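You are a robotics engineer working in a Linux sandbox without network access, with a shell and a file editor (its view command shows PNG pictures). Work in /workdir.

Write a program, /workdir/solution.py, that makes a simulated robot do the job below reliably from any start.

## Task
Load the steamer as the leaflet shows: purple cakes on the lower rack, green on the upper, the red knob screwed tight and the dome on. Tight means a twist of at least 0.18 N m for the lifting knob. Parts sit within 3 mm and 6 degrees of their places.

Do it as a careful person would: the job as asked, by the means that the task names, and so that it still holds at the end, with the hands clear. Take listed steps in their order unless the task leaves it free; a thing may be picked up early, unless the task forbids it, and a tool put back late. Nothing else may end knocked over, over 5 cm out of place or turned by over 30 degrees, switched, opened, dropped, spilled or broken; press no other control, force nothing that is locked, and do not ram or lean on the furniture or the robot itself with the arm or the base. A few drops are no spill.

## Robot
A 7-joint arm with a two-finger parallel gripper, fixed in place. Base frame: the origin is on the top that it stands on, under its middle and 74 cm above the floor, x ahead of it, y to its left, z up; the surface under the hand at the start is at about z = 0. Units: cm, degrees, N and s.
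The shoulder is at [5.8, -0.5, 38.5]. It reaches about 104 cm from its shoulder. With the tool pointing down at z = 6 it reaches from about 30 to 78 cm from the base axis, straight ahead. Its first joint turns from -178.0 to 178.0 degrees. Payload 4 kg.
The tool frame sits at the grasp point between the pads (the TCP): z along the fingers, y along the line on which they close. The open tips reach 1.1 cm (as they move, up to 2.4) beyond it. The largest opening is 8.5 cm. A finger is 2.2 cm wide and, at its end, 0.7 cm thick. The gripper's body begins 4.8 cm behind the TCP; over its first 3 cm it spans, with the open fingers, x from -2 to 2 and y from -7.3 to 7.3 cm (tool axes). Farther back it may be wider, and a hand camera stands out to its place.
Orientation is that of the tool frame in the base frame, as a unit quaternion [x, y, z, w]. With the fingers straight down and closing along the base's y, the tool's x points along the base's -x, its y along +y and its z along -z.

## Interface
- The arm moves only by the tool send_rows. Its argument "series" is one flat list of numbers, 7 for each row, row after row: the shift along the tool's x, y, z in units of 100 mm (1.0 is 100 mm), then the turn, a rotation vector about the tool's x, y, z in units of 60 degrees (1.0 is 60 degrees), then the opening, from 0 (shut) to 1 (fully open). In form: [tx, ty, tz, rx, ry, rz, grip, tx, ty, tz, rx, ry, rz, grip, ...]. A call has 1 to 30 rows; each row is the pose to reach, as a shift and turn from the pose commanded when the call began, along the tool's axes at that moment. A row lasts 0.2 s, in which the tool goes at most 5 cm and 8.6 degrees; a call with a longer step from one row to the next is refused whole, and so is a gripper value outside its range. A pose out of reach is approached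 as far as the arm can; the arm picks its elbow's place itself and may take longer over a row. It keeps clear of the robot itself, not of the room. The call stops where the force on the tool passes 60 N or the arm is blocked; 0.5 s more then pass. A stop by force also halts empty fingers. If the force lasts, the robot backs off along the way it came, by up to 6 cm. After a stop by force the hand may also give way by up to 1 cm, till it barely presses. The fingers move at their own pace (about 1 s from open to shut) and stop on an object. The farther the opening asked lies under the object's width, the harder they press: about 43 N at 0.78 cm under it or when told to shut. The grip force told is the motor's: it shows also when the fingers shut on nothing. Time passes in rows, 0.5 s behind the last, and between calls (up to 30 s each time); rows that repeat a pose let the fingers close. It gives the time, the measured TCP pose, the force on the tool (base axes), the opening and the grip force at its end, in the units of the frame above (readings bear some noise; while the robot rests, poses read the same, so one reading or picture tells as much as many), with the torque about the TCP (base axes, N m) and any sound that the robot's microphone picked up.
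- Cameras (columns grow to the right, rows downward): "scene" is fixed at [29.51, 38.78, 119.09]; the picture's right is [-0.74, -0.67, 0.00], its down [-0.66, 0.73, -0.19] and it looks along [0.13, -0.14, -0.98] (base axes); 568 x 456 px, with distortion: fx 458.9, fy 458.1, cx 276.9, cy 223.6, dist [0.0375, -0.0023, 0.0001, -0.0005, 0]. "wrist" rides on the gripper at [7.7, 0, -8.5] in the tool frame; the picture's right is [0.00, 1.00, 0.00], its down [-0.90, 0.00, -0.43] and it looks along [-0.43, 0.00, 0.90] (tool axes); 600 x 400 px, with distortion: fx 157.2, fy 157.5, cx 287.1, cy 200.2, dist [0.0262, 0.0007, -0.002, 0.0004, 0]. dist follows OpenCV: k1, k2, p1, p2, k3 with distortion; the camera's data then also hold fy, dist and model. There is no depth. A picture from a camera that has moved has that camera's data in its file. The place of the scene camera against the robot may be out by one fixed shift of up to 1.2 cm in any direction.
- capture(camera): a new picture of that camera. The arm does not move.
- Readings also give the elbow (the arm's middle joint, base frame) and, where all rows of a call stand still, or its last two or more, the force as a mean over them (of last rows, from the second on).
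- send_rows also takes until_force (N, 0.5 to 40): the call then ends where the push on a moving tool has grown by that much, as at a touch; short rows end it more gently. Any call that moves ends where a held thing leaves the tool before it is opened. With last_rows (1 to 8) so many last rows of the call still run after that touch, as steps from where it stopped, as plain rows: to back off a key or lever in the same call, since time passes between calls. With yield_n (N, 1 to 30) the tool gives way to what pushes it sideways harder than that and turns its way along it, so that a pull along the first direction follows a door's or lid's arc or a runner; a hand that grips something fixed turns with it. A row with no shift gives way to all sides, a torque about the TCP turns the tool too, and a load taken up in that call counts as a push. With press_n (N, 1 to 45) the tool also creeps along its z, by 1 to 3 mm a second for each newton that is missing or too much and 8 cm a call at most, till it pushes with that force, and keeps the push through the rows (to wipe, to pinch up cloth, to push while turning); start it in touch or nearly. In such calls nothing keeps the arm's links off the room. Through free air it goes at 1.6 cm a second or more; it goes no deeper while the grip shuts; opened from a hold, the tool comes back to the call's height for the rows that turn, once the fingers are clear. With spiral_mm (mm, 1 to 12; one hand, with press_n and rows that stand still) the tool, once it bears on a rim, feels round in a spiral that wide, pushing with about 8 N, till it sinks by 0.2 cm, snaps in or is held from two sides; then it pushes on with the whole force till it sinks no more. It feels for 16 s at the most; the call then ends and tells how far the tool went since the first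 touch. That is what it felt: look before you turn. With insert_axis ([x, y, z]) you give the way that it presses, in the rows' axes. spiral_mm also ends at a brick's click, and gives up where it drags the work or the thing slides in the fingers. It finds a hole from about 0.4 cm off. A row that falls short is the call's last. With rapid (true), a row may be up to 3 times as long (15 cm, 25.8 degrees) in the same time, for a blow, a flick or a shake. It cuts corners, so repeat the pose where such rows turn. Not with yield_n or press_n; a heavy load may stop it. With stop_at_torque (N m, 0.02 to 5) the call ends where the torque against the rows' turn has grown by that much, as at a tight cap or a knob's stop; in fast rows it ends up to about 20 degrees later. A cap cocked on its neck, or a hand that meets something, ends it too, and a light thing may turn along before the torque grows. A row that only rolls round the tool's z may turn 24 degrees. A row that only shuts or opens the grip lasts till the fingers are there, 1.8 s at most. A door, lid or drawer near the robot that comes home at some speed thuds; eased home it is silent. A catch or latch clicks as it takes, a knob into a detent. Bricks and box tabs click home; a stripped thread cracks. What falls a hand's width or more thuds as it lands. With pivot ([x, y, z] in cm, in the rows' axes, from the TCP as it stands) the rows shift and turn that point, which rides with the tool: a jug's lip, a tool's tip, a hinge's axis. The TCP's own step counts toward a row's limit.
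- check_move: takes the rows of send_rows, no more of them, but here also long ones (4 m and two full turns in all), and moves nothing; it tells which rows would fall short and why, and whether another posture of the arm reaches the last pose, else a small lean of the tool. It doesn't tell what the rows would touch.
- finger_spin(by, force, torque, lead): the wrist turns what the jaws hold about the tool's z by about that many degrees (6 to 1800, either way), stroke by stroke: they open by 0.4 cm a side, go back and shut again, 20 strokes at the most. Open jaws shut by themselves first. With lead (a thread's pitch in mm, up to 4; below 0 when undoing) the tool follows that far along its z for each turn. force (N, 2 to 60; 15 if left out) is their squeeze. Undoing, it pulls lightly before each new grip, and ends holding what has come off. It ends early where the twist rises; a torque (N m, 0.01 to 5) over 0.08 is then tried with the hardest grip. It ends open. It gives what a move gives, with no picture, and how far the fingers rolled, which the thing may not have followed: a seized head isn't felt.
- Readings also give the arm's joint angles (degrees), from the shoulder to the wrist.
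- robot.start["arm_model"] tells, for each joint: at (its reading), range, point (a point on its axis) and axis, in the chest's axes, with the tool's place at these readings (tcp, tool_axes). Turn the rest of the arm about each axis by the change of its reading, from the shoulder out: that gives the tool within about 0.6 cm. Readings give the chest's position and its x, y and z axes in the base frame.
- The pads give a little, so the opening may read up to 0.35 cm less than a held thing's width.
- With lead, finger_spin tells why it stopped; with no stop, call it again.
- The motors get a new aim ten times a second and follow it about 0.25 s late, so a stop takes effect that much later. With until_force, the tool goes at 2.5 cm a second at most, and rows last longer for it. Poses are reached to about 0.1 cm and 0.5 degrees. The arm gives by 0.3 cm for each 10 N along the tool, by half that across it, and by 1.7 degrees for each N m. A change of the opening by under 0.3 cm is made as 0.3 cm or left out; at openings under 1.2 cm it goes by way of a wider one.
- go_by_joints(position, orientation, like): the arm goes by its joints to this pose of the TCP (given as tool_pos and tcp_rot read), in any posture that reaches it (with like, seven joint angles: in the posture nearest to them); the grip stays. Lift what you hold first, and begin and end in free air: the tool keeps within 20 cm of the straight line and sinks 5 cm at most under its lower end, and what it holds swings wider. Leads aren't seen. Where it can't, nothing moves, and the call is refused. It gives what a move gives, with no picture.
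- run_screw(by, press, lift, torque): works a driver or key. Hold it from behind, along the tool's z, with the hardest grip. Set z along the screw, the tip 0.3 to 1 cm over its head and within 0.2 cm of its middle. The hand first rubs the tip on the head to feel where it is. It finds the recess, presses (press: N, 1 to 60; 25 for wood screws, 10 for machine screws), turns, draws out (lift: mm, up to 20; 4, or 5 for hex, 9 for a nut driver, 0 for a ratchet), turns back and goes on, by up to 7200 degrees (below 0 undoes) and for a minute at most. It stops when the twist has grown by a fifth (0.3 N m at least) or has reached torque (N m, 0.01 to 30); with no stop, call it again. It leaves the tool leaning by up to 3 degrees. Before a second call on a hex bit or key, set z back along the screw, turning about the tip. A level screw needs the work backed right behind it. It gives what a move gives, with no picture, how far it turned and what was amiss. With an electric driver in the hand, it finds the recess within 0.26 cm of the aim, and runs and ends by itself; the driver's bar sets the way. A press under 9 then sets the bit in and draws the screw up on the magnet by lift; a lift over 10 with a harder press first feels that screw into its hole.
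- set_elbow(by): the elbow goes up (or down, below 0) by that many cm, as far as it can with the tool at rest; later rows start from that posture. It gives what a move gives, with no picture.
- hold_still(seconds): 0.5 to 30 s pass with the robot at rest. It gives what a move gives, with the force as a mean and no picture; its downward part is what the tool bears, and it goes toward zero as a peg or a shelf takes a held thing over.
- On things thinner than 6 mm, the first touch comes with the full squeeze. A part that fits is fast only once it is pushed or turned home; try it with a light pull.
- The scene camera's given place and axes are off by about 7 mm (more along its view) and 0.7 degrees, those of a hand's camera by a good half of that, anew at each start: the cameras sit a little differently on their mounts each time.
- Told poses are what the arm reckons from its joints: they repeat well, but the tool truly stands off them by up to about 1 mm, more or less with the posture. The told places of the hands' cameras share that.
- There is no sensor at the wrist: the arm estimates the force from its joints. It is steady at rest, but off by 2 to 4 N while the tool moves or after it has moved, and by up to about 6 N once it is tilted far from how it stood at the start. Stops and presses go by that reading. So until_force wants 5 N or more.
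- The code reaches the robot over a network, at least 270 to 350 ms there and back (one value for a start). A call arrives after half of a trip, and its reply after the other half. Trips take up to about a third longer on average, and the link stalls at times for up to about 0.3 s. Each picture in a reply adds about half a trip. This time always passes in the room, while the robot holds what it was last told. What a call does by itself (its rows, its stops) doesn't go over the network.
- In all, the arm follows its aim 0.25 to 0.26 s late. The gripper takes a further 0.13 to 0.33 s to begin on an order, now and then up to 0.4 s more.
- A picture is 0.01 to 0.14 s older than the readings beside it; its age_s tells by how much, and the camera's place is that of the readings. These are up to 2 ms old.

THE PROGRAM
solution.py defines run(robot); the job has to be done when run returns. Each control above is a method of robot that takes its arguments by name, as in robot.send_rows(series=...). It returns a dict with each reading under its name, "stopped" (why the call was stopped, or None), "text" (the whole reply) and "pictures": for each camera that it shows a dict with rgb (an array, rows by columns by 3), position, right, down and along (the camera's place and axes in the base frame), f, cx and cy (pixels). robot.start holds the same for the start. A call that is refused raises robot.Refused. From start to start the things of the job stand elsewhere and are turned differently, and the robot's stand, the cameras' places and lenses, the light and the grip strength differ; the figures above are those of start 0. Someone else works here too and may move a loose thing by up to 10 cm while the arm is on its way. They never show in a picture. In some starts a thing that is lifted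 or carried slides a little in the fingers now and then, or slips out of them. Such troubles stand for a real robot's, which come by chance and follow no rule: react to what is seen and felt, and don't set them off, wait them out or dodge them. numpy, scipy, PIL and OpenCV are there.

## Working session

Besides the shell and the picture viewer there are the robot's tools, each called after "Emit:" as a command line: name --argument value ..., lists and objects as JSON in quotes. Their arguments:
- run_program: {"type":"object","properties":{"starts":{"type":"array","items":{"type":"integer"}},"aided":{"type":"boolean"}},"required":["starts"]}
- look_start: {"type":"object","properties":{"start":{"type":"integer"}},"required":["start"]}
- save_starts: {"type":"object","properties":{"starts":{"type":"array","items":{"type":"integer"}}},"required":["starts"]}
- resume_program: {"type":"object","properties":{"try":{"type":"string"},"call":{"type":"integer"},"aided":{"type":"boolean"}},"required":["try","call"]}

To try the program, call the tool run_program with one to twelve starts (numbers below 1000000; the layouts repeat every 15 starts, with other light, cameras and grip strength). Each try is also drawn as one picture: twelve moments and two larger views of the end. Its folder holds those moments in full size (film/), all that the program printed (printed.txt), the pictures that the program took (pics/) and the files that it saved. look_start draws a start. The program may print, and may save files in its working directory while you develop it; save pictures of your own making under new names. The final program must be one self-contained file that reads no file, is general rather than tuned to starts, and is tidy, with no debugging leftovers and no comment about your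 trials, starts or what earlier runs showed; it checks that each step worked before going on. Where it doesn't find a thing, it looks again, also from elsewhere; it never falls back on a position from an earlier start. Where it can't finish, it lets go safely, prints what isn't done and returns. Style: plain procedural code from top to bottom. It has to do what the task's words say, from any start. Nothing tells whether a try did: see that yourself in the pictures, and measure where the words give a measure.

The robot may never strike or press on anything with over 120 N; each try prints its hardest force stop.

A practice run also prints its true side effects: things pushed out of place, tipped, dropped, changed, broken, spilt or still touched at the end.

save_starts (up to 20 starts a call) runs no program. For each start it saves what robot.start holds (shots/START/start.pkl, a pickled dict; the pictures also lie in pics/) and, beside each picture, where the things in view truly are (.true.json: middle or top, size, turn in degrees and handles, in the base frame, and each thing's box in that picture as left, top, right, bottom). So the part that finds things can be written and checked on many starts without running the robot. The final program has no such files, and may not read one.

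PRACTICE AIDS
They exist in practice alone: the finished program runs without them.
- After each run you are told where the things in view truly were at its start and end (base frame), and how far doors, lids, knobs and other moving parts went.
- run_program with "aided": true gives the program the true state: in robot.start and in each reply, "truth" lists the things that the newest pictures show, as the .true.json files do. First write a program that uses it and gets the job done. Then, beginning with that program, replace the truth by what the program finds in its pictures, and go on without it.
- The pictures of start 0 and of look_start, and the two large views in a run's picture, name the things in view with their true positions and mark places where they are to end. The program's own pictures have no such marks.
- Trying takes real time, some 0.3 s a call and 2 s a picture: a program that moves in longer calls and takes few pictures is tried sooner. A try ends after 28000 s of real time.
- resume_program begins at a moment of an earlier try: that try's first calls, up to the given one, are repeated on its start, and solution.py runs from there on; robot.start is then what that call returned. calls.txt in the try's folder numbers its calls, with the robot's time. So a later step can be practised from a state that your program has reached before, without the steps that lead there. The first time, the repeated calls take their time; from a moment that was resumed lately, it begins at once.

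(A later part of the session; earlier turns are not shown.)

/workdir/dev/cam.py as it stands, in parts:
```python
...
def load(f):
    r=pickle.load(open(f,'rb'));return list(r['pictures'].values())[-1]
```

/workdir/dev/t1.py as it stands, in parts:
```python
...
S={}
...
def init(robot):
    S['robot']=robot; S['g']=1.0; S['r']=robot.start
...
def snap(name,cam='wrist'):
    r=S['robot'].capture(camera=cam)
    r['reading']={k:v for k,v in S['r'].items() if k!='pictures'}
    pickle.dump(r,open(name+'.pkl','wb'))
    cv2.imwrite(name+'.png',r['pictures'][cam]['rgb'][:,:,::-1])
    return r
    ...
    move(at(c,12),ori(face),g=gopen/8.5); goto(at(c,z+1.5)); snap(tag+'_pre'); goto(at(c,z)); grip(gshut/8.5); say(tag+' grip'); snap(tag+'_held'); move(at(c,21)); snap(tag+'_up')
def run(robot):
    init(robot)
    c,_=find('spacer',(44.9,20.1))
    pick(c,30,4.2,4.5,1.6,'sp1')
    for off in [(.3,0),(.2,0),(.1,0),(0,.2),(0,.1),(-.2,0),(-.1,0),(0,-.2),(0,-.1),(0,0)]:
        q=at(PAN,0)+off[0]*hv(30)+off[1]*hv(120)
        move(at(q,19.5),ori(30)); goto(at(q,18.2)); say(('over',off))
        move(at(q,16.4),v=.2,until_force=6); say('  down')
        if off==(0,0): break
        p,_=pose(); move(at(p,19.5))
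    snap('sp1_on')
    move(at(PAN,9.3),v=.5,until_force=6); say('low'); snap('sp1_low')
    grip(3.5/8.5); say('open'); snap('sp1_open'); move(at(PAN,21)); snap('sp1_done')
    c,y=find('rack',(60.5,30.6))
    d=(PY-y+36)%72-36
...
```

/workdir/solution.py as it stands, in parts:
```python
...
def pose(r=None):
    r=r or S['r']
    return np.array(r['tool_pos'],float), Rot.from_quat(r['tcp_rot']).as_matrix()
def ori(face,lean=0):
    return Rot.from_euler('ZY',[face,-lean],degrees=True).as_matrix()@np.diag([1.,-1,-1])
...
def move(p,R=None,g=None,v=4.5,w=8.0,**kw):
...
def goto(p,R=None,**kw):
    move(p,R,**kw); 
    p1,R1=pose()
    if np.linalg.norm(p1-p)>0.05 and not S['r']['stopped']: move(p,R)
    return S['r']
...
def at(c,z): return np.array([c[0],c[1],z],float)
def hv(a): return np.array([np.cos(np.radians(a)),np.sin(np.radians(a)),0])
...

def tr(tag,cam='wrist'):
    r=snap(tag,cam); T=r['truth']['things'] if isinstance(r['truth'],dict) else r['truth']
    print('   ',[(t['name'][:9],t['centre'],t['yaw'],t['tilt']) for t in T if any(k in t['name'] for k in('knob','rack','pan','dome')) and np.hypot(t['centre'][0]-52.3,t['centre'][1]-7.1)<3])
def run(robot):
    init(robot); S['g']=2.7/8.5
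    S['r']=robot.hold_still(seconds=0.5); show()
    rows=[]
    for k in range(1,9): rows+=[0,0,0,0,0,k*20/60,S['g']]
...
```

View /workdir/dev/a.png

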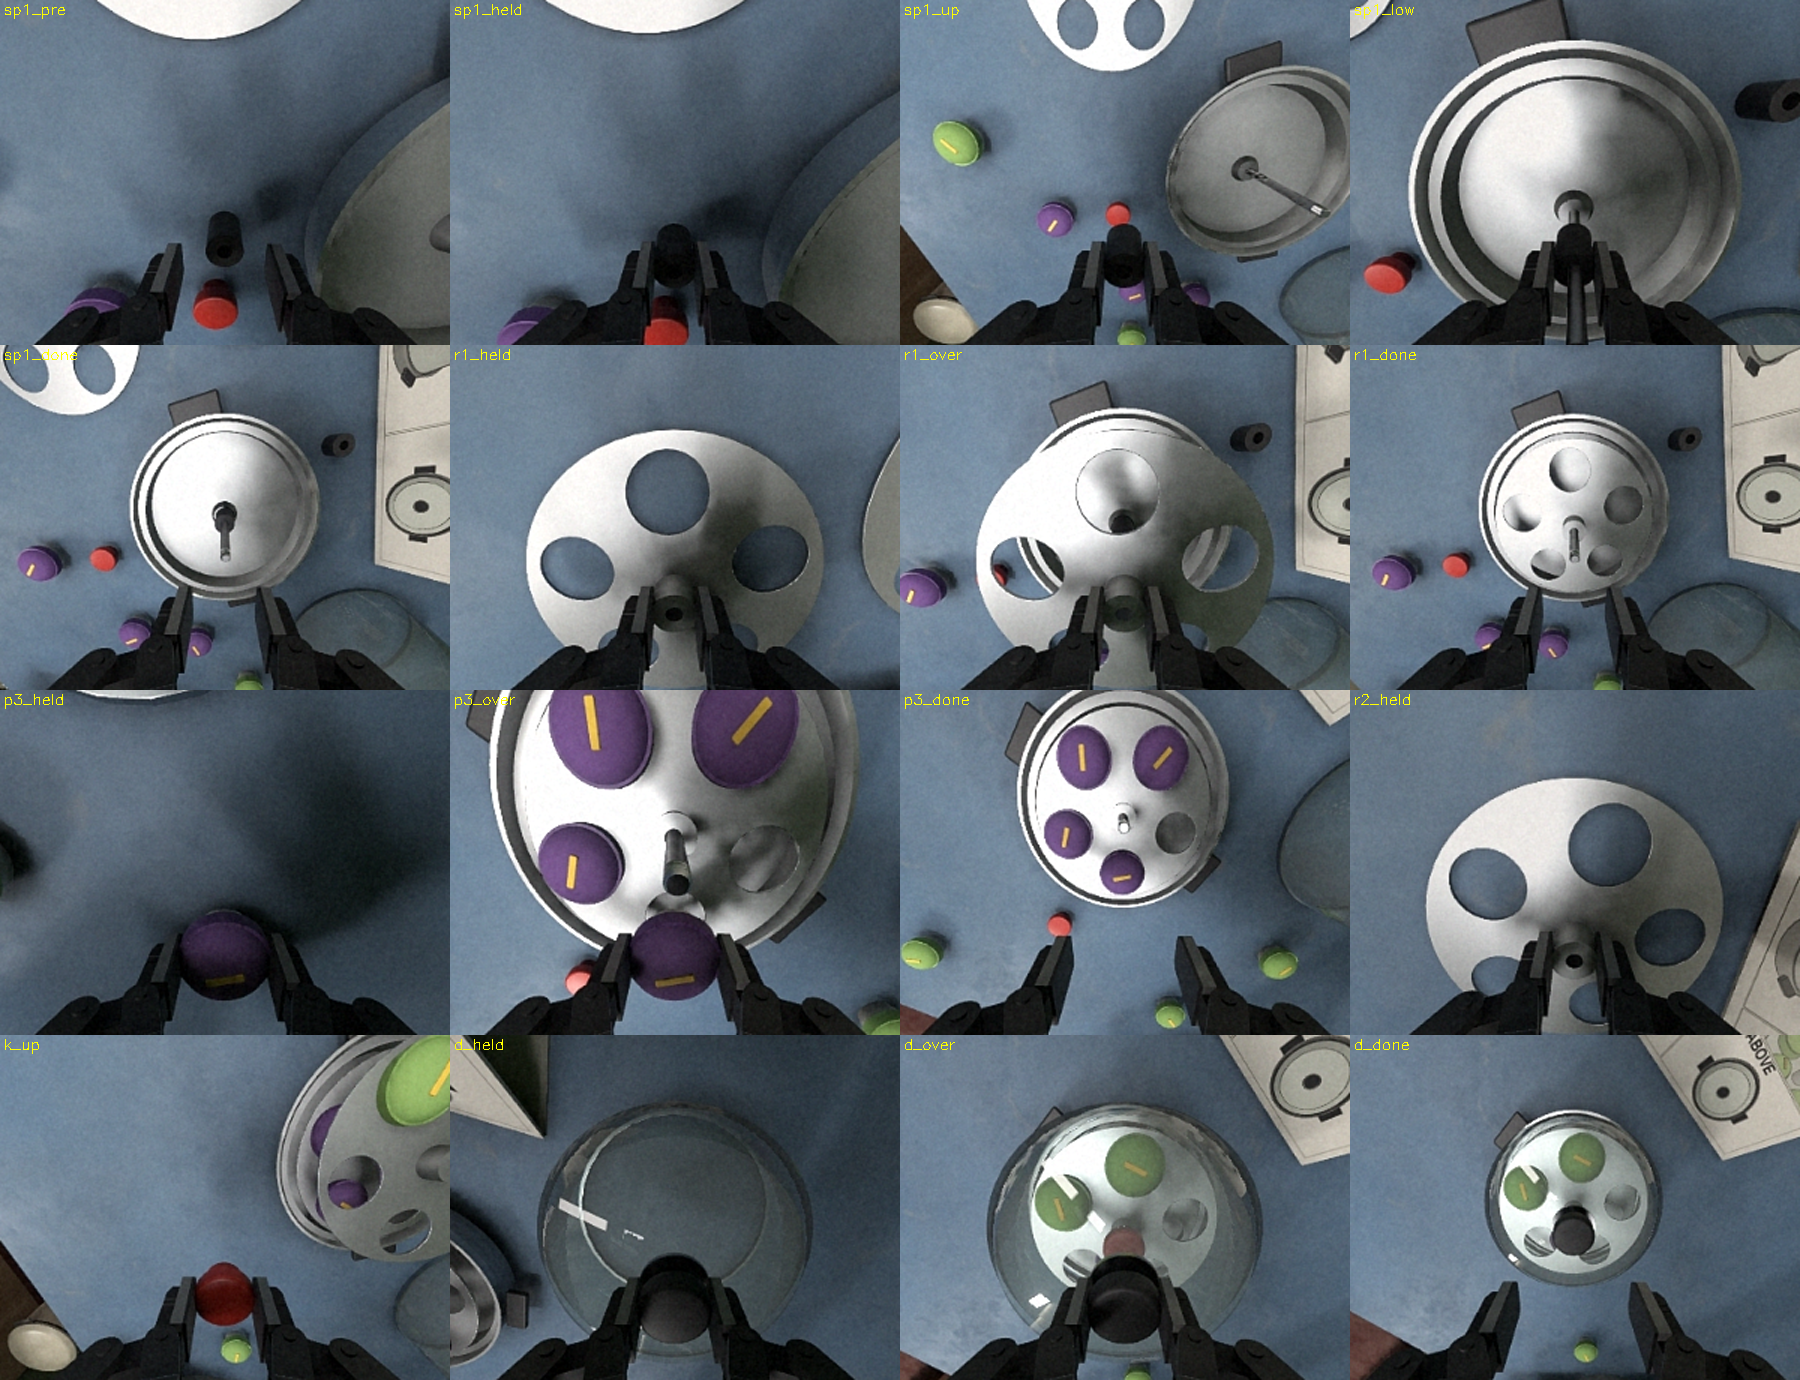

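```bash
cd /workdir; head -16 runs/007_start0/calls.txt; python3 - <<'E'
s=open('dev/t1.py').read()
s=s[:s.index('def run(robot)')]
s+='''
def tr(tag,cam='wrist'):
    r=snap(tag,cam); T=r['truth']['things'] if isinstance(r['truth'],dict) else r['truth']
    print('   ',[(t['name'][:9],t['centre'],t['yaw'],t['tilt']) for t in T if any(k in t['name'] for k in('knob','rack','pan','dome','spacer')) and np.hypot(t['centre'][0]-52.3,t['centre'][1]-7.1)<3])
def say(tag):
    r=S['r']; print(tag,r['clock'],r['tool_pos'],'F',r['contact_force'],r['finger_gap'],r['grip_force'],(r['stopped'] or '')[:70],r.get('fingers rolled',''),r.get('sound',''),[k for k in r if 'sound' in k or 'heard' in k])
'''
open('dev/t0.py','w').write(s)
s+='''
def run(robot):
    init(robot); S['g']=4.7/8.5
    for t in (.2,.3,.3,.4,.5,.65,.8,1.0):
        S['r']=robot.finger_spin(by=90,force=15,torque=t,lead=1.25); say(('spin',t)); tr('k')
    print(S['r']['text'])
'''
open('solution.py','w').write(s)
E
```

```text
1 0.9 s send_rows
2 5.5 s send_rows
3 6.7 s send_rows
4 7.1 s capture
5 8.8 s send_rows
6 10.0 s send_rows
7 11.0 s send_rows
8 11.3 s capture
9 12.5 s send_rows
10 14.6 s send_rows
11 14.9 s capture
12 16.9 s send_rows
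13 17.2 s capture
14 19.0 s send_rows
15 20.0 s send_rows
16 21.1 s send_rows
```

Emit:
resume_program --try "008_start0" --call 304 --aided true

```text
start 0: the program ran to its end; ended at 722 s after 16 calls; force stops 0; side effects: none; picture: runs/009_start0/film.png
truly, at the start (base frame, cm): spacer tube middle [44.9, 20.1, 1.6], turned 22.0 degrees; steaming rack middle [60.5, 30.6, 1.2], turned -132.0 degrees; purple cake cup middle [35.0, 24.5, 1.9], turned 173.0 degrees; purple cake cup middle [30.2, 9.6, 1.9], turned -36.0 degrees; purple cake cup middle [82.8, 41.2, 1.9], turned 161.0 degrees; purple cake cup middle [33.2, 0.7, 1.9], turned 55.0 degrees; purple cake cup middle [24.3, -24.3, 1.9], turned 102.0 degrees; spacer tube middle [64.9, 0.6, 1.6], turned 74.0 degrees; steaming rack middle [74.5, 18.3, 1.2], turned -135.0 degrees; green cake cup middle [38.4, 37.6, 1.9], turned 73.0 degrees; green cake cup middle [97.1, 18.4, 1.9], turned 28.0 degrees; green cake cup middle [20.6, 4.3, 1.9], turned -157.0 degrees; green cake cup middle [28.6, -11.7, 1.9], turned -52.0 degrees; green cake cup middle [86.7, 27.6, 1.9], turned 59.0 degrees; glass dome middle [44.5, -20.6, 7.6], turned -130.0 degrees; lifting knob middle [39.5, 17.8, 1.2], turned -143.0 degrees
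truly, at the end (base frame, cm): steaming rack middle [52.5, 6.6, 5.8], turned 47.0 degrees; purple cake cup middle [48.4, 10.5, 5.3], turned -50.0 degrees; purple cake cup middle [82.8, 41.2, 1.9], turned 161.0 degrees; steaming rack middle [52.5, 6.7, 11.2], turned 10.0 degrees; green cake cup middle [47.1, 7.3, 10.7], turned -113.0 degrees; green cake cup middle [97.1, 18.4, 1.9], turned 28.0 degrees; green cake cup middle [20.6, 4.3, 1.9], turned -157.0 degrees; green cake cup middle [50.3, 1.7, 10.7], turned -167.0 degrees; green cake cup middle [86.7, 27.6, 1.9], turned 59.0 degrees; glass dome middle [44.5, -20.6, 7.6], turned -130.0 degrees; lifting knob middle [52.5, 6.7, 13.6], turned -13.0 degrees; steamer pan middle [52.5, 6.7, 6.7], turned 47.0 degrees; leaflet middle [78.3, -6.1, 13.3], turned -135.0 degrees
pin', 0.3) 610.3 [52.31, 7.15, 16.24] F [0.7, -0.1, -0.4] 4.73 0.1 the twist at the wrist rose to the torque asked for 1.0  []
    [('steaming ', [52.3, 7.2, 5.8], -134.0, 0), ('steaming ', [52.4, 7.1, 11.2], -171.0, 0), ('lifting k', [52.3, 7.1, 13.6], -162.0, 0), ('steamer p', [52.3, 7.1, 6.7], -135.0, 0)]
('spin', 0.3) 623.5 [52.24, 7.21, 16.23] F [0.6, -0.3, -1.0] 4.73 0.1 the twist at the wrist rose to the torque asked for 1.0  []
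    [('steaming ', [52.3, 7.2, 5.8], -135.0, 0), ('steaming ', [52.3, 7.1, 11.2], -172.0, 0), ('lifting k', [52.2, 7.1, 13.6], -169.0, 0), ('steamer p', [52.2, 7.1, 6.7], -136.0, 0)]
('spin', 0.4) 637.0 [52.16, 7.24, 16.25] F [1.1, 0.4, 0.4] 4.73 0.1 the twist at the wrist rose to the torque asked for 1.0  []
    [('steaming ', [52.2, 7.2, 5.8], -136.0, 0), ('steaming ', [52.2, 7.2, 11.2], -173.0, 0), ('lifting k', [52.2, 7.2, 13.6], -175.0, 0), ('steamer p', [52.2, 7.2, 6.7], -137.0, 0)]
('spin', 0.5) 650.8 [52.11, 7.24, 16.24] F [-0.2, -1.2, 1.0] 4.73 0.1 the twist at the wrist rose to the torque asked for 1.0  []
    [('steaming ', [52.2, 7.3, 5.8], -136.0, 0), ('steaming ', [52.2, 7.2, 11.2], -173.0, 0), ('lifting k', [52.2, 7.2, 13.6], 179.0, 0), ('steamer p', [52.2, 7.2, 6.7], -137.0, 0)]
('spin', 0.65) 677.3 [52.1, 7.35, 16.18] F [0.4, -0.7, -0.7] 4.64 0.1 the twist at the wrist rose to the torque asked for 70.0  []
    [('steaming ', [52.2, 7.3, 5.8], 175.0, 0), ('steaming ', [52.1, 7.2, 11.2], 139.0, 0), ('lifting k', [52.1, 7.3, 13.6], 121.0, 0), ('steamer p', [52.1, 7.3, 6.7], 174.0, 0)]
('spin', 0.8) 695.7 [52.22, 7.25, 16.16] F [-0.1, -0.6, -0.5] 4.73 0.0  90.0  []
    [('steaming ', [52.5, 7.1, 5.8], 115.0, 0), ('steaming ', [52.4, 7.1, 11.2], 78.0, 0), ('lifting k', [52.4, 7.1, 13.6], 56.0, 0), ('steamer p', [52.4, 7.1, 6.7], 114.0, 0)]
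('spin', 1.0) 721.1 [52.43, 6.89, 16.16] F [0.6, -0.1, -0.8] 4.76 0.0  90.0  []
    [('steaming ', [52.5, 6.6, 5.8], 47.0, 0), ('steaming ', [52.5, 6.7, 11.2], 10.0, 0), ('lifting k', [52.5, 6.7, 13.6], -13.0, 0), ('steamer p', [52.5, 6.7, 6.7], 47.0, 0)]
clock: 721.1
tool_pos: [52.43, 6.89, 16.16]
tcp_rot: [0.098, 0.995, 0.004, 0.006]
contact_force: [0.6, -0.1, -0.8]
mean force: [0.71, -0.21, -1.44]
torque: [0.25, 0.07, -0.16]
finger_gap: 4.76
grip_force: 0.0
joint angles: [39.1, 47.4, 50.0, 102.6, -46.2, 52.1, -159.2]
elbow: [30.8, 19.09, 66.6]
chest position: [-0.01, 0.01, 38.48]
chest axes: [[1.0, 0.0, 0.0], [0.0, 1.0, 0.0], [0.0, 0.0, 1.0]]
fingers rolled: 90.0
strokes: 3
```

```bash
cd /workdir; cat dev/t0.py > solution.py; cat >> solution.py <<'E'
def spiral(mm,n=6):
    S['r']=S['robot'].send_rows(series=[0,0,0,0,0,0,S['g']]*2,press_n=n,spiral_mm=mm); say('   spiral')
def run(robot):
    init(robot); S['g']=1.6/8.5
    P=np.array([52.30,7.20])
    for off in [(.1,0),(0,.1),(-.1,0),(0,-.1),(.3,0),(0,.3),(-.25,-.2),(.2,-.2)]:
        q=at(P,0)+off[0]*hv(30)+off[1]*hv(120)
        move(at(q,19.5),ori(30)); goto(at(q,18.2)); print(off)
        for k in range(5):
            p,_=pose(); move(at(p,15.5),v=.2,until_force=6); say('  down')
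            if not S['r']['stopped']: break
            z=S['r']['tool_pos'][2]
            spiral(4 if z>17.1 else 2)
            if S['r']['tool_pos'][2]<15.5: break
        tr('x')
        p,_=pose(); move(at(p,19.5),v=1)
E
```

```text
(no output)
```

Emit:
resume_program --try "007_start0" --call 13 --aided true

```text
start 0: the program ran to its end; ended at 160 s after 55 calls; force stops 0; side effects: steamer spacer0 is still touched; picture: runs/010_start0/film.png
truly, at the start (base frame, cm): spacer tube middle [44.9, 20.1, 1.6], turned 22.0 degrees; steaming rack middle [60.5, 30.6, 1.2], turned -132.0 degrees; purple cake cup middle [35.0, 24.5, 1.9], turned 173.0 degrees; purple cake cup middle [30.2, 9.6, 1.9], turned -36.0 degrees; purple cake cup middle [82.8, 41.2, 1.9], turned 161.0 degrees; purple cake cup middle [33.2, 0.7, 1.9], turned 55.0 degrees; purple cake cup middle [24.3, -24.3, 1.9], turned 102.0 degrees; spacer tube middle [64.9, 0.6, 1.6], turned 74.0 degrees; steaming rack middle [74.5, 18.3, 1.2], turned -135.0 degrees; green cake cup middle [38.4, 37.6, 1.9], turned 73.0 degrees; green cake cup middle [97.1, 18.4, 1.9], turned 28.0 degrees; green cake cup middle [20.6, 4.3, 1.9], turned -157.0 degrees; green cake cup middle [28.6, -11.7, 1.9], turned -52.0 degrees; green cake cup middle [86.7, 27.6, 1.9], turned 59.0 degrees; glass dome middle [44.5, -20.6, 7.6], turned -130.0 degrees; lifting knob middle [39.5, 17.8, 1.2], turned -143.0 degrees
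truly, at the end (base frame, cm): spacer tube middle [52.3, 7.2, 16.9], turned 10.0 degrees; steaming rack middle [60.5, 30.6, 1.2], turned -132.0 degrees; purple cake cup middle [35.0, 24.5, 1.9], turned 173.0 degrees; purple cake cup middle [30.2, 9.6, 1.9], turned -36.0 degrees; purple cake cup middle [82.8, 41.2, 1.9], turned 161.0 degrees; purple cake cup middle [33.2, 0.7, 1.9], turned 55.0 degrees; purple cake cup middle [24.3, -24.3, 1.9], turned 102.0 degrees; spacer tube middle [64.9, 0.6, 1.6], turned 74.0 degrees; steaming rack middle [74.5, 18.3, 1.2], turned -135.0 degrees; green cake cup middle [38.4, 37.6, 1.9], turned 73.0 degrees; green cake cup middle [97.1, 18.4, 1.9], turned 28.0 degrees; green cake cup middle [20.6, 4.3, 1.9], turned -157.0 degrees; green cake cup middle [28.6, -11.7, 1.9], turned -52.0 degrees; green cake cup middle [86.7, 27.6, 1.9], turned 59.0 degrees; glass dome middle [44.5, -20.6, 7.6], turned -130.0 degrees; lifting knob middle [39.5, 17.8, 1.2], turned -143.0 degrees
(0.1, 0)
  down 24.8 [52.39, 7.21, 15.49] F [0.4, -0.2, 0.3] 2.15 24.7    []
    [('spacer tu', [52.4, 7.1, 12.9], 22.0, 1)]
(0, 0.1)
  down 33.7 [52.29, 7.26, 15.42] F [0.6, -1.1, 0.2] 2.15 24.4    []
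    [('spacer tu', [52.3, 7.1, 12.8], 22.0, 1)]
(-0.1, 0)
  down 41.0 [52.28, 7.19, 16.53] F [2.8, 0.9, 1.5] 2.15 24.8 stopped in row 11: the force on the tool changed by as much as was ask   []
   spiral 52.4 [52.37, 7.25, 8.57] F [2.0, -0.5, -0.2] 2.15 24.9    []
    [('spacer tu', [52.3, 7.1, 6.0], 21.0, 1)]
(0, -0.1)
  down 61.1 [52.38, 7.08, 17.57] F [0.3, -0.9, 0.8] 2.15 24.2 stopped in row 7: the force on the tool changed by as much as was aske   []
   spiral 71.6 [52.28, 7.22, 9.6] F [0.4, -0.5, 0.5] 2.15 24.1    []
    [('spacer tu', [52.3, 7.1, 7.0], 20.0, 2)]
(0.3, 0)
  down 80.0 [52.62, 7.28, 17.56] F [0.6, -0.4, -0.6] 2.15 24.1 stopped in row 6: the force on the tool changed by as much as was aske   []
   spiral 90.7 [52.29, 7.22, 9.55] F [0.3, 0.0, 0.6] 2.15 24.5    []
    [('spacer tu', [52.2, 7.1, 7.0], 19.0, 1)]
(0, 0.3)
  down 99.2 [52.19, 7.45, 17.52] F [0.2, -0.4, 1.0] 2.15 24.0 stopped in row 7: the force on the tool changed by as much as was aske   []
   spiral 109.1 [52.3, 7.21, 9.52] F [0.8, -0.1, 1.1] 2.15 23.3    []
    [('spacer tu', [52.3, 7.1, 6.9], 18.0, 1)]
(-0.25, -0.2)
  down 117.6 [52.22, 6.88, 17.56] F [-0.3, -0.2, 1.2] 2.15 23.7 stopped in row 6: the force on the tool changed by as much as was aske   []
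   spiral 128.0 [52.25, 7.22, 9.58] F [1.2, -0.7, 0.3] 2.15 23.4    []
    [('spacer tu', [52.2, 7.1, 7.0], 18.0, 0)]
(0.2, -0.2)
  down 136.7 [52.66, 7.08, 17.54] F [0.8, 0.0, 1.2] 2.12 23.3 stopped in row 6: the force on the tool changed by as much as was aske   []
   spiral 144.4 [52.26, 7.3, 16.48] F [-0.3, -0.5, 0.1] 2.03 20.7 stopped in row 2: it sank and bears again, or is held from two sides;    []
  down 145.9 [52.26, 7.3, 16.48] F [-0.3, -0.5, -0.1] 2.03 20.2 stopped in row 3: the force on the tool changed by as much as was aske   []
   spiral 155.9 [52.31, 7.17, 8.54] F [0.6, 0.1, 1.5] 2.03 20.4    []
    [('spacer tu', [52.3, 7.1, 6.0], 10.0, 1)]
```

```bash
cd /workdir; cat runs/010_start0/printed.txt | cut -c1-200
```

```text
(0.1, 0)
  down 24.8 [52.39, 7.21, 15.49] F [0.4, -0.2, 0.3] 2.15 24.7    []
    [('spacer tu', [52.4, 7.1, 12.9], 22.0, 1)]
(0, 0.1)
  down 33.7 [52.29, 7.26, 15.42] F [0.6, -1.1, 0.2] 2.15 24.4    []
    [('spacer tu', [52.3, 7.1, 12.8], 22.0, 1)]
(-0.1, 0)
  down 41.0 [52.28, 7.19, 16.53] F [2.8, 0.9, 1.5] 2.15 24.8 stopped in row 11: the force on the tool changed by as much as was ask   []
   spiral 52.4 [52.37, 7.25, 8.57] F [2.0, -0.5, -0.2] 2.15 24.9    []
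    [('spacer tu', [52.3, 7.1, 6.0], 21.0, 1)]
(0, -0.1)
  down 61.1 [52.38, 7.08, 17.57] F [0.3, -0.9, 0.8] 2.15 24.2 stopped in row 7: the force on the tool changed by as much as was aske   []
   spiral 71.6 [52.28, 7.22, 9.6] F [0.4, -0.5, 0.5] 2.15 24.1    []
    [('spacer tu', [52.3, 7.1, 7.0], 20.0, 2)]
(0.3, 0)
  down 80.0 [52.62, 7.28, 17.56] F [0.6, -0.4, -0.6] 2.15 24.1 stopped in row 6: the force on the tool changed by as much as was aske   []
   spiral 90.7 [52.29, 7.22, 9.55] F [0.3, 0.0, 0.6] 2.15 24.5    []
    [('spacer tu', [52.2, 7.1, 7.0], 19.0, 1)]
(0, 0.3)
  down 99.2 [52.19, 7.45, 17.52] F [0.2, -0.4, 1.0] 2.15 24.0 stopped in row 7: the force on the tool changed by as much as was aske   []
   spiral 109.1 [52.3, 7.21, 9.52] F [0.8, -0.1, 1.1] 2.15 23.3    []
    [('spacer tu', [52.3, 7.1, 6.9], 18.0, 1)]
(-0.25, -0.2)
  down 117.6 [52.22, 6.88, 17.56] F [-0.3, -0.2, 1.2] 2.15 23.7 stopped in row 6: the force on the tool changed by as much as was aske   []
   spiral 128.0 [52.25, 7.22, 9.58] F [1.2, -0.7, 0.3] 2.15 23.4    []
    [('spacer tu', [52.2, 7.1, 7.0], 18.0, 0)]
(0.2, -0.2)
  down 136.7 [52.66, 7.08, 17.54] F [0.8, 0.0, 1.2] 2.12 23.3 stopped in row 6: the force on the tool changed by as much as was aske   []
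   spiral 144.4 [52.26, 7.3, 16.48] F [-0.3, -0.5, 0.1] 2.03 20.7 stopped in row 2: it sank and bears again, or is held from two sides;    []
  down 145.9 [52.26, 7.3, 16.48] F [-0.3, -0.5, -0.1] 2.03 20.2 stopped in row 3: the force on the tool changed by as much as was aske   []
   spiral 155.9 [52.31, 7.17, 8.54] F [0.6, 0.1, 1.5] 2.03 20.4    []
    [('spacer tu', [52.3, 7.1, 6.0], 10.0, 1)]
```

```bash
cd /workdir; ls runs/007_start0/pics | head -5; cat runs/007_start0/pics/$(ls runs/007_start0/pics | grep json | sed -n 4p) | head -c 900; echo; python3 - <<'E'
import pickle,numpy as np,json,glob,cv2
from scipy.spatial.transform import Rotation as Rot
np.set_printoptions(precision=2,suppress=True,linewidth=200)
for i in range(15):
    s=pickle.load(open(f'shots/{i}/start.pkl','rb'));R=Rot.from_quat(s['tcp_rot']).as_matrix();p=s['tool_pos']
    T={}
    for c in('scene','wrist'):
        for t in json.load(open(f'shots/{i}/pics/000_{c}.true.json'))['things']: T[(t['name'],tuple(t['centre']))]=t
    print(i,p,'face %.0f'%np.degrees(np.arctan2(R[1,0],R[0,0])),R[:,2],s['joint angles'],len(T),[(t['name'][:7],t['centre'][:2],t['yaw']) for t in T.values() if t['name'] in('steamer pan','leaflet','glass dome')])
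for f in sorted(glob.glob('runs/007_start0/*.pkl'))[::4]:
    c=list(pickle.load(open(f,'rb'))['pictures'].values())[-1]
    im=cv2.GaussianBlur(c['rgb'].astype(np.float32),(0,0),1.0)
    L=np.log(im+8);a=L[...,0]-L[...,1];b=L[...,2]-L[...,1];l=L.mean(2)
    ok=l>np.log(45);br=(b-a);sel=ok&(br>np.percentile(br[ok],70))
    print(f[-14:],np.array([np.median(a[sel]),np.median(b[sel]),np.exp(np.median(l[sel]))]))
E
```

```text
000_scene.json
000_scene.png
000_wrist.json
000_wrist.png
005_wrist.json
{"position": [51.48, 23.99, 14.19], "right": [0.5004, -0.8658, -0.0053], "down": [-0.7804, -0.4536, 0.4304], "along": [-0.375, -0.2112, -0.9026], "f": 157.2, "cx": 287.1, "cy": 200.2, "fy": 157.5, "dist": [0.0262, 0.0007, -0.002, 0.0004, 0], "model": "radial", "age_s": 0.017}
0 [54.16, 4.36, 31.13] face 180 [ 0.  0. -1.] [-27.4, 40.4, -57.5, 85.7, 34.7, 73.0, 146.0] 16 [('glass d', [44.5, -20.6], -130.0)]
1 [54.35, 1.45, 28.83] face 180 [ 0.  0. -1.] [-31.3, 42.6, -58.3, 88.0, 37.7, 70.6, 147.0] 16 [('glass d', [14.9, -52.0], 148.0)]
2 [45.65, -29.56, 35.36] face -180 [ 0.  0. -1.] [-25.9, 27.9, 17.6, 80.5, -8.5, 72.9, -136.0] 16 [('glass d', [38.6, -22.6], -132.0)]
3 [53.36, 17.17, 33.19] face 180 [ 0. -0. -1.] [-2.5, 35.2, -38.7, 79.4, 22.2, 73.1, 142.4] 16 [('glass d', [44.8, -12.7], 134.0)]
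4 [46.13, -28.73, 27.23] face 180 [ 0.  0. -1.] [-25.9, 32.2, 15.5, 89.0, -9.5, 60.0, -136.1] 16 [('glass d', [33.5, -42.2], 127.0)]
5 [53.59, 9.17, 32.59] face -180 [ 0.  0. -1.] [-21.7, 39.7, -58.1, 84.0, 34.1, 75.1, 140.9] 16 [('glass d', [47.0, -29.1], -1.0)]
6 [40.38, -28.98, 24.8] face 180 [ 0.  0. -1.] [-33.9, 28.9, 9.3, 99.9, -5.7, 51.7, -134.4] 16 [('glass d', [-1.0, -54.0], -1.0), ('steamer', [32.0, -37.0], 180.0)]
7 [49.91, 21.58, 32.91] face 180 [ 0.  0. -1.] [3.7, 32.9, -37.0, 83.0, 20.3, 70.8, 137.0] 16 [('glass d', [44.8, -34.3], -135.0), ('steamer', [48.8, -3.5], -135.0)]
8 [49.98, -20.86, 35.42] face 180 [ 0.  0. -1.] [-3.1, 28.8, 35.9, 82.6, -17.1, 74.1, -139.6] 16 [('glass d', [53.9, -42.4], -90.0)]
9 [44.57, -18.12, 35.41] face -180 [ 0.  0. -1.] [1.3, 20.7, 37.1, 94.6, -13.2, 69.2, -141.2] 16 [('glass d', [46.1, -29.8], -52.0)]
10 [52.85, -12.55, 30.23] face 180 [ 0. -0. -1.] [15.8, 35.5, 51.1, 88.9, -28.7, 69.5, -139.8] 16 [('glass d', [12.5, -53.8], -129.0)]
11 [54.1, 6.26, 29.26] face 180 [ 0.  0. -1.] [-26.1, 43.4, -60.3, 87.2, 38.8, 72.2, 140.5] 16 [('glass d', [43.3, -33.9], -132.0)]
12 [52.33, -14.67, 35.33] face -180 [-0. -0. -1.] [12.4, 32.1, 50.3, 82.9, -24.7, 76.7, -140.7] 16 [('glass d', [38.2, -27.6], -135.0)]
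13 [39.99, 12.54, 26.73] face -180 [ 0.  0. -1.] [-13.8, 24.3, -45.2, 112.9, 21.8, 51.6, 137.4] 16 [('glass d', [41.8, -27.8], -179.0)]
14 [42.86, 12.12, 32.25] face 180 [ 0.  0. -1.] [-18.2, 23.4, -49.7, 102.8, 19.9, 62.9, 141.7] 16 [('glass d', [47.3, -30.5], -131.0)]
t0/g0_done.pkl [ -0.17   0.14 143.77]
rt0/g0_pre.pkl [ -0.19   0.15 116.7 ]
rt0/g1_low.pkl [ -0.17   0.14 117.7 ]
rt0/k_held.pkl [ -0.17   0.14 120.62]
tart0/k_up.pkl [ -0.17   0.14 129.26]
t0/p0_over.pkl [-0.17  0.14 99.44]
t0/p1_held.pkl [-0.19  0.15 99.88]
art0/p1_up.pkl [ -0.19   0.15 106.1 ]
t0/p2_over.pkl [ -0.18   0.15 100.99]
t0/p3_held.pkl [-0.2   0.14 74.42]
art0/p3_up.pkl [-0.19  0.15 78.4 ]
t0/r1_open.pkl [ -0.17   0.14 116.29]
t0/r2_done.pkl [ -0.17   0.13 140.76]
rt0/r2_pre.pkl [ -0.18   0.14 102.08]
t0/sp1_low.pkl [ -0.17   0.14 105.7 ]
rt0/sp1_up.pkl [ -0.17   0.14 128.93]
t0/sp2_pre.pkl [ -0.16   0.14 107.31]
```

```bash
mkdir -p /workdir/dev/src; cd /workdir; cat > dev/src/a_head.py <<'E'
"""Load the rice cake steamer as its leaflet shows.

The order is: spacer, lower rack, five purple cakes, spacer, upper rack, five green cakes,
red knob, dome. All is found with the cameras. Units are cm, degrees and N, in the base frame.
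The hand's attitude is given by its face (the compass direction of the tool's x, where the
camera sits) and its lean (how far the fingers tip from straight down toward that side).
"""
from types import SimpleNamespace

import cv2
import numpy as np
from scipy.optimize import least_squares
from scipy.spatial.transform import Rotation

# The robot
SHOULDER = np.array([6.0, 0.0, 38.5])
UPPER_ARM, FOREARM, HAND = 42.08, 31.43, 30.95
WIDEST = 8.5
UP = np.array([0.0, 0.0, 1.0])

# What the program knows so far; run() fills it in.
W = SimpleNamespace()


class Trouble(Exception):
    """A step cannot be done."""


# ---------------------------------------------------------------- geometry

def wrap(angle, period=360.0):
    return (angle + period / 2) % period - period / 2


def toward(angle):
    """Level unit vector(s) in a compass direction."""
    a = np.radians(angle)
    return np.stack([np.cos(a), np.sin(a), 0 * a], -1)


def bearing(vector):
    return np.degrees(np.arctan2(vector[1], vector[0]))


def at(place, z):
    return np.array([place[0], place[1], z], float)


def apart(a, b):
    """Level distance."""
    return np.hypot(a[0] - b[0], a[1] - b[1])


def circle(radius, z, count):
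    return radius * toward(np.arange(count) * 360.0 / count) + z * UP


def attitude(face, lean=0.0):
    return Rotation.from_euler("ZY", [face, -lean], degrees=True).as_matrix() * [1, -1, -1]


def ramp(value, zero, one):
    return np.clip((value - zero) / (one - zero), 0, 1)


def fingertip(gap):
    """How far the tips reach beyond the TCP at this opening."""
    return 2.47 - 0.0235 * (gap - 0.9) ** 2


E
cat > dev/src/b_pic.py <<'E'
# ---------------------------------------------------------------- pictures

def log_colour(rgb):
    """Red against green, blue against green, and brightness, all as logarithms."""
    red, green, blue = cv2.split(np.log(cv2.GaussianBlur(rgb.astype(np.float32), (0, 0), 0.9) + 8))
    return red - green, blue - green, (red + green + blue) / 3


def table_tint(rgb):
    """The colour of the blue table top in this camera."""
    a, b, light = log_colour(rgb)
    lit = light > np.log(45)
    bluest = lit & (b - a > np.percentile((b - a)[lit], 80))
    return np.median(a[bluest]), np.median(b[bluest])


def make_view(picture, tint):
    """A picture with its camera and, for each colour, a map of how well the pixels match it."""
    a, b, light = log_colour(picture["rgb"])
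    a, b = a - tint[0], b - tint[1]
    off = np.hypot(a, b)
    table = ramp(off, 0.13, 0.07)
    level = np.median(light[table > 0.5]) if table.mean() > 0.02 else np.median(light)
    axes = np.c_[picture["right"], picture["down"], picture["along"]]
    return SimpleNamespace(
        origin=np.array(picture["position"], float), axes=Rotation.from_matrix(axes).as_matrix(),
        focal=np.array([picture["f"], picture["fy"]]), middle=np.array([picture["cx"], picture["cy"]]),
        dist=picture["dist"], clear=np.ones_like(a), on_hand=False,
        smooth=np.sqrt(cv2.GaussianBlur(picture["rgb"].astype(np.float32), (0, 0), 0.6) + 4),
        colours={
            "table": table,
            "grey": ramp(off, 0.07, 0.13) * ramp(np.hypot(a - 0.16, b + 0.16), 0.3, 0.2),
            "green": ramp(-b - abs(a), 0.28, 0.45),
            "purple": ramp(a, 0.2, 0.33) * ramp(b, -0.02, 0.1),
            "red": ramp(a, 0.4, 0.55) * ramp(b, 0.1, 0.0) * ramp(b, -0.7, -0.5),
            "black": ramp(level - light, 0.4, 0.9) * ramp(off, 0.45, 0.35)})


def camera(view, mount=None):
    """Place and axes of a view's camera, with the hand camera's mounting error taken out."""
    if not view.on_hand:
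        return view.origin, view.axes
    mount = W.mount if mount is None else mount
    return view.origin + view.axes @ mount[:3], view.axes @ Rotation.from_rotvec(mount[3:], degrees=True).as_matrix()


def project(view, points, mount=None):
    """Pixels of points; those behind or far beside the camera fall outside the picture."""
    origin, axes = camera(view, mount)
    local = (points - origin) @ axes
    x, y = (np.clip(local[..., i] / np.maximum(local[..., 2], 1e-3), -3, 3) for i in (0, 1))
    k1, k2, p1, p2 = view.dist[:4]
    r2 = x * x + y * y
    k = 1 + k1 * np.minimum(r2, 6) + k2 * np.minimum(r2, 6) ** 2
    bent = np.stack([x * k + 2 * p1 * x * y + p2 * (r2 + 2 * x * x), y * k + p1 * (r2 + 2 * y * y) + 2 * p2 * x * y], -1)
    return bent * view.focal + view.middle


def sample(image, pixels):
    """Values of an image at a 2-D array of pixels; zero outside."""
    return cv2.remap(image, pixels.astype(np.float32), None, cv2.INTER_LINEAR)


def level_grid(middle, half, step):
    """Points of a square on the table; rows run along y and columns along x."""
    line = np.arange(-half, half + step / 2, step)
    x, y = np.meshgrid(middle[0] + line, middle[1] + line)
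    return np.stack([x, y, 0 * x], -1)


def colour_share(views, colour, grid):
    """For each grid point, the share of the views that see this colour there, and how many see it."""
    total, count = 0, 0
    for view in views:
        pixels = project(view, grid)
        seen = sample(view.clear, pixels)
        total, count = total + seen * sample(view.colours[colour], pixels), count + seen
    return total / np.maximum(count, 1e-3), count


def find_table(views):
    """Corners of the convex outline of the table top, as far as it has been seen."""
    grid = level_grid((50, 0), 100, 1.0)
    share, _ = colour_share(views, "table", grid)
    mask = cv2.morphologyEx((share > 0.45).astype(np.uint8), cv2.MORPH_OPEN, np.ones((4, 4), np.uint8))
    _, labels, stats, _ = cv2.connectedComponentsWithStats(mask)
    areas = stats[1:, cv2.CC_STAT_AREA]
    top = np.isin(labels, 1 + np.flatnonzero(areas > 0.2 * areas.max()))
    outline = cv2.convexHull(grid[top][:, :2].astype(np.float32))
    return cv2.approxPolyDP(outline, 1.0, True)[:, 0].astype(float)


E
cat > dev/h1.py <<'E'
import pickle
exec(open('dev/src/a_head.py').read()+open('dev/src/b_pic.py').read())
W.mount=np.zeros(6)
ims=[]
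for i in range(15):
    s=pickle.load(open(f'shots/{i}/start.pkl','rb'))
    V=[make_view(p,table_tint(p['rgb'])) for p in s['pictures'].values()]
    V[1].clear[215:]=0
    g=level_grid((50,0),100,.5)
    sh,c=colour_share(V,'table',g)
    im=np.maximum(*[sample(p['rgb'][:,:,::-1].copy(),project(v,g))*(sample(v.clear,project(v,g))[...,None]>0) for p,v in zip(s['pictures'].values(),V)]).astype(np.uint8)
    im[...,0]=np.where(sh>.45,255,im[...,0])
    H=find_table(V);cv2.polylines(im,[((H-g[0,0,:2])*2).astype(np.int32)],True,(0,255,255))
    cv2.circle(im,tuple(((np.array(s['tool_pos'][:2])-g[0,0,:2])*2).astype(int)),5,(0,0,255),-1)
    im=im.transpose(1,0,2)[::-1,::-1].copy();cv2.putText(im,str(i),(5,25),0,0.9,(0,255,255),2);ims.append(im)
ims.append(ims[0]*0)
cv2.imwrite('dev/a.png',np.vstack([np.hstack(ims[k:k+4]) for k in range(0,16,4)]))
E
python3 dev/h1.py
```

```text
(no output)
```

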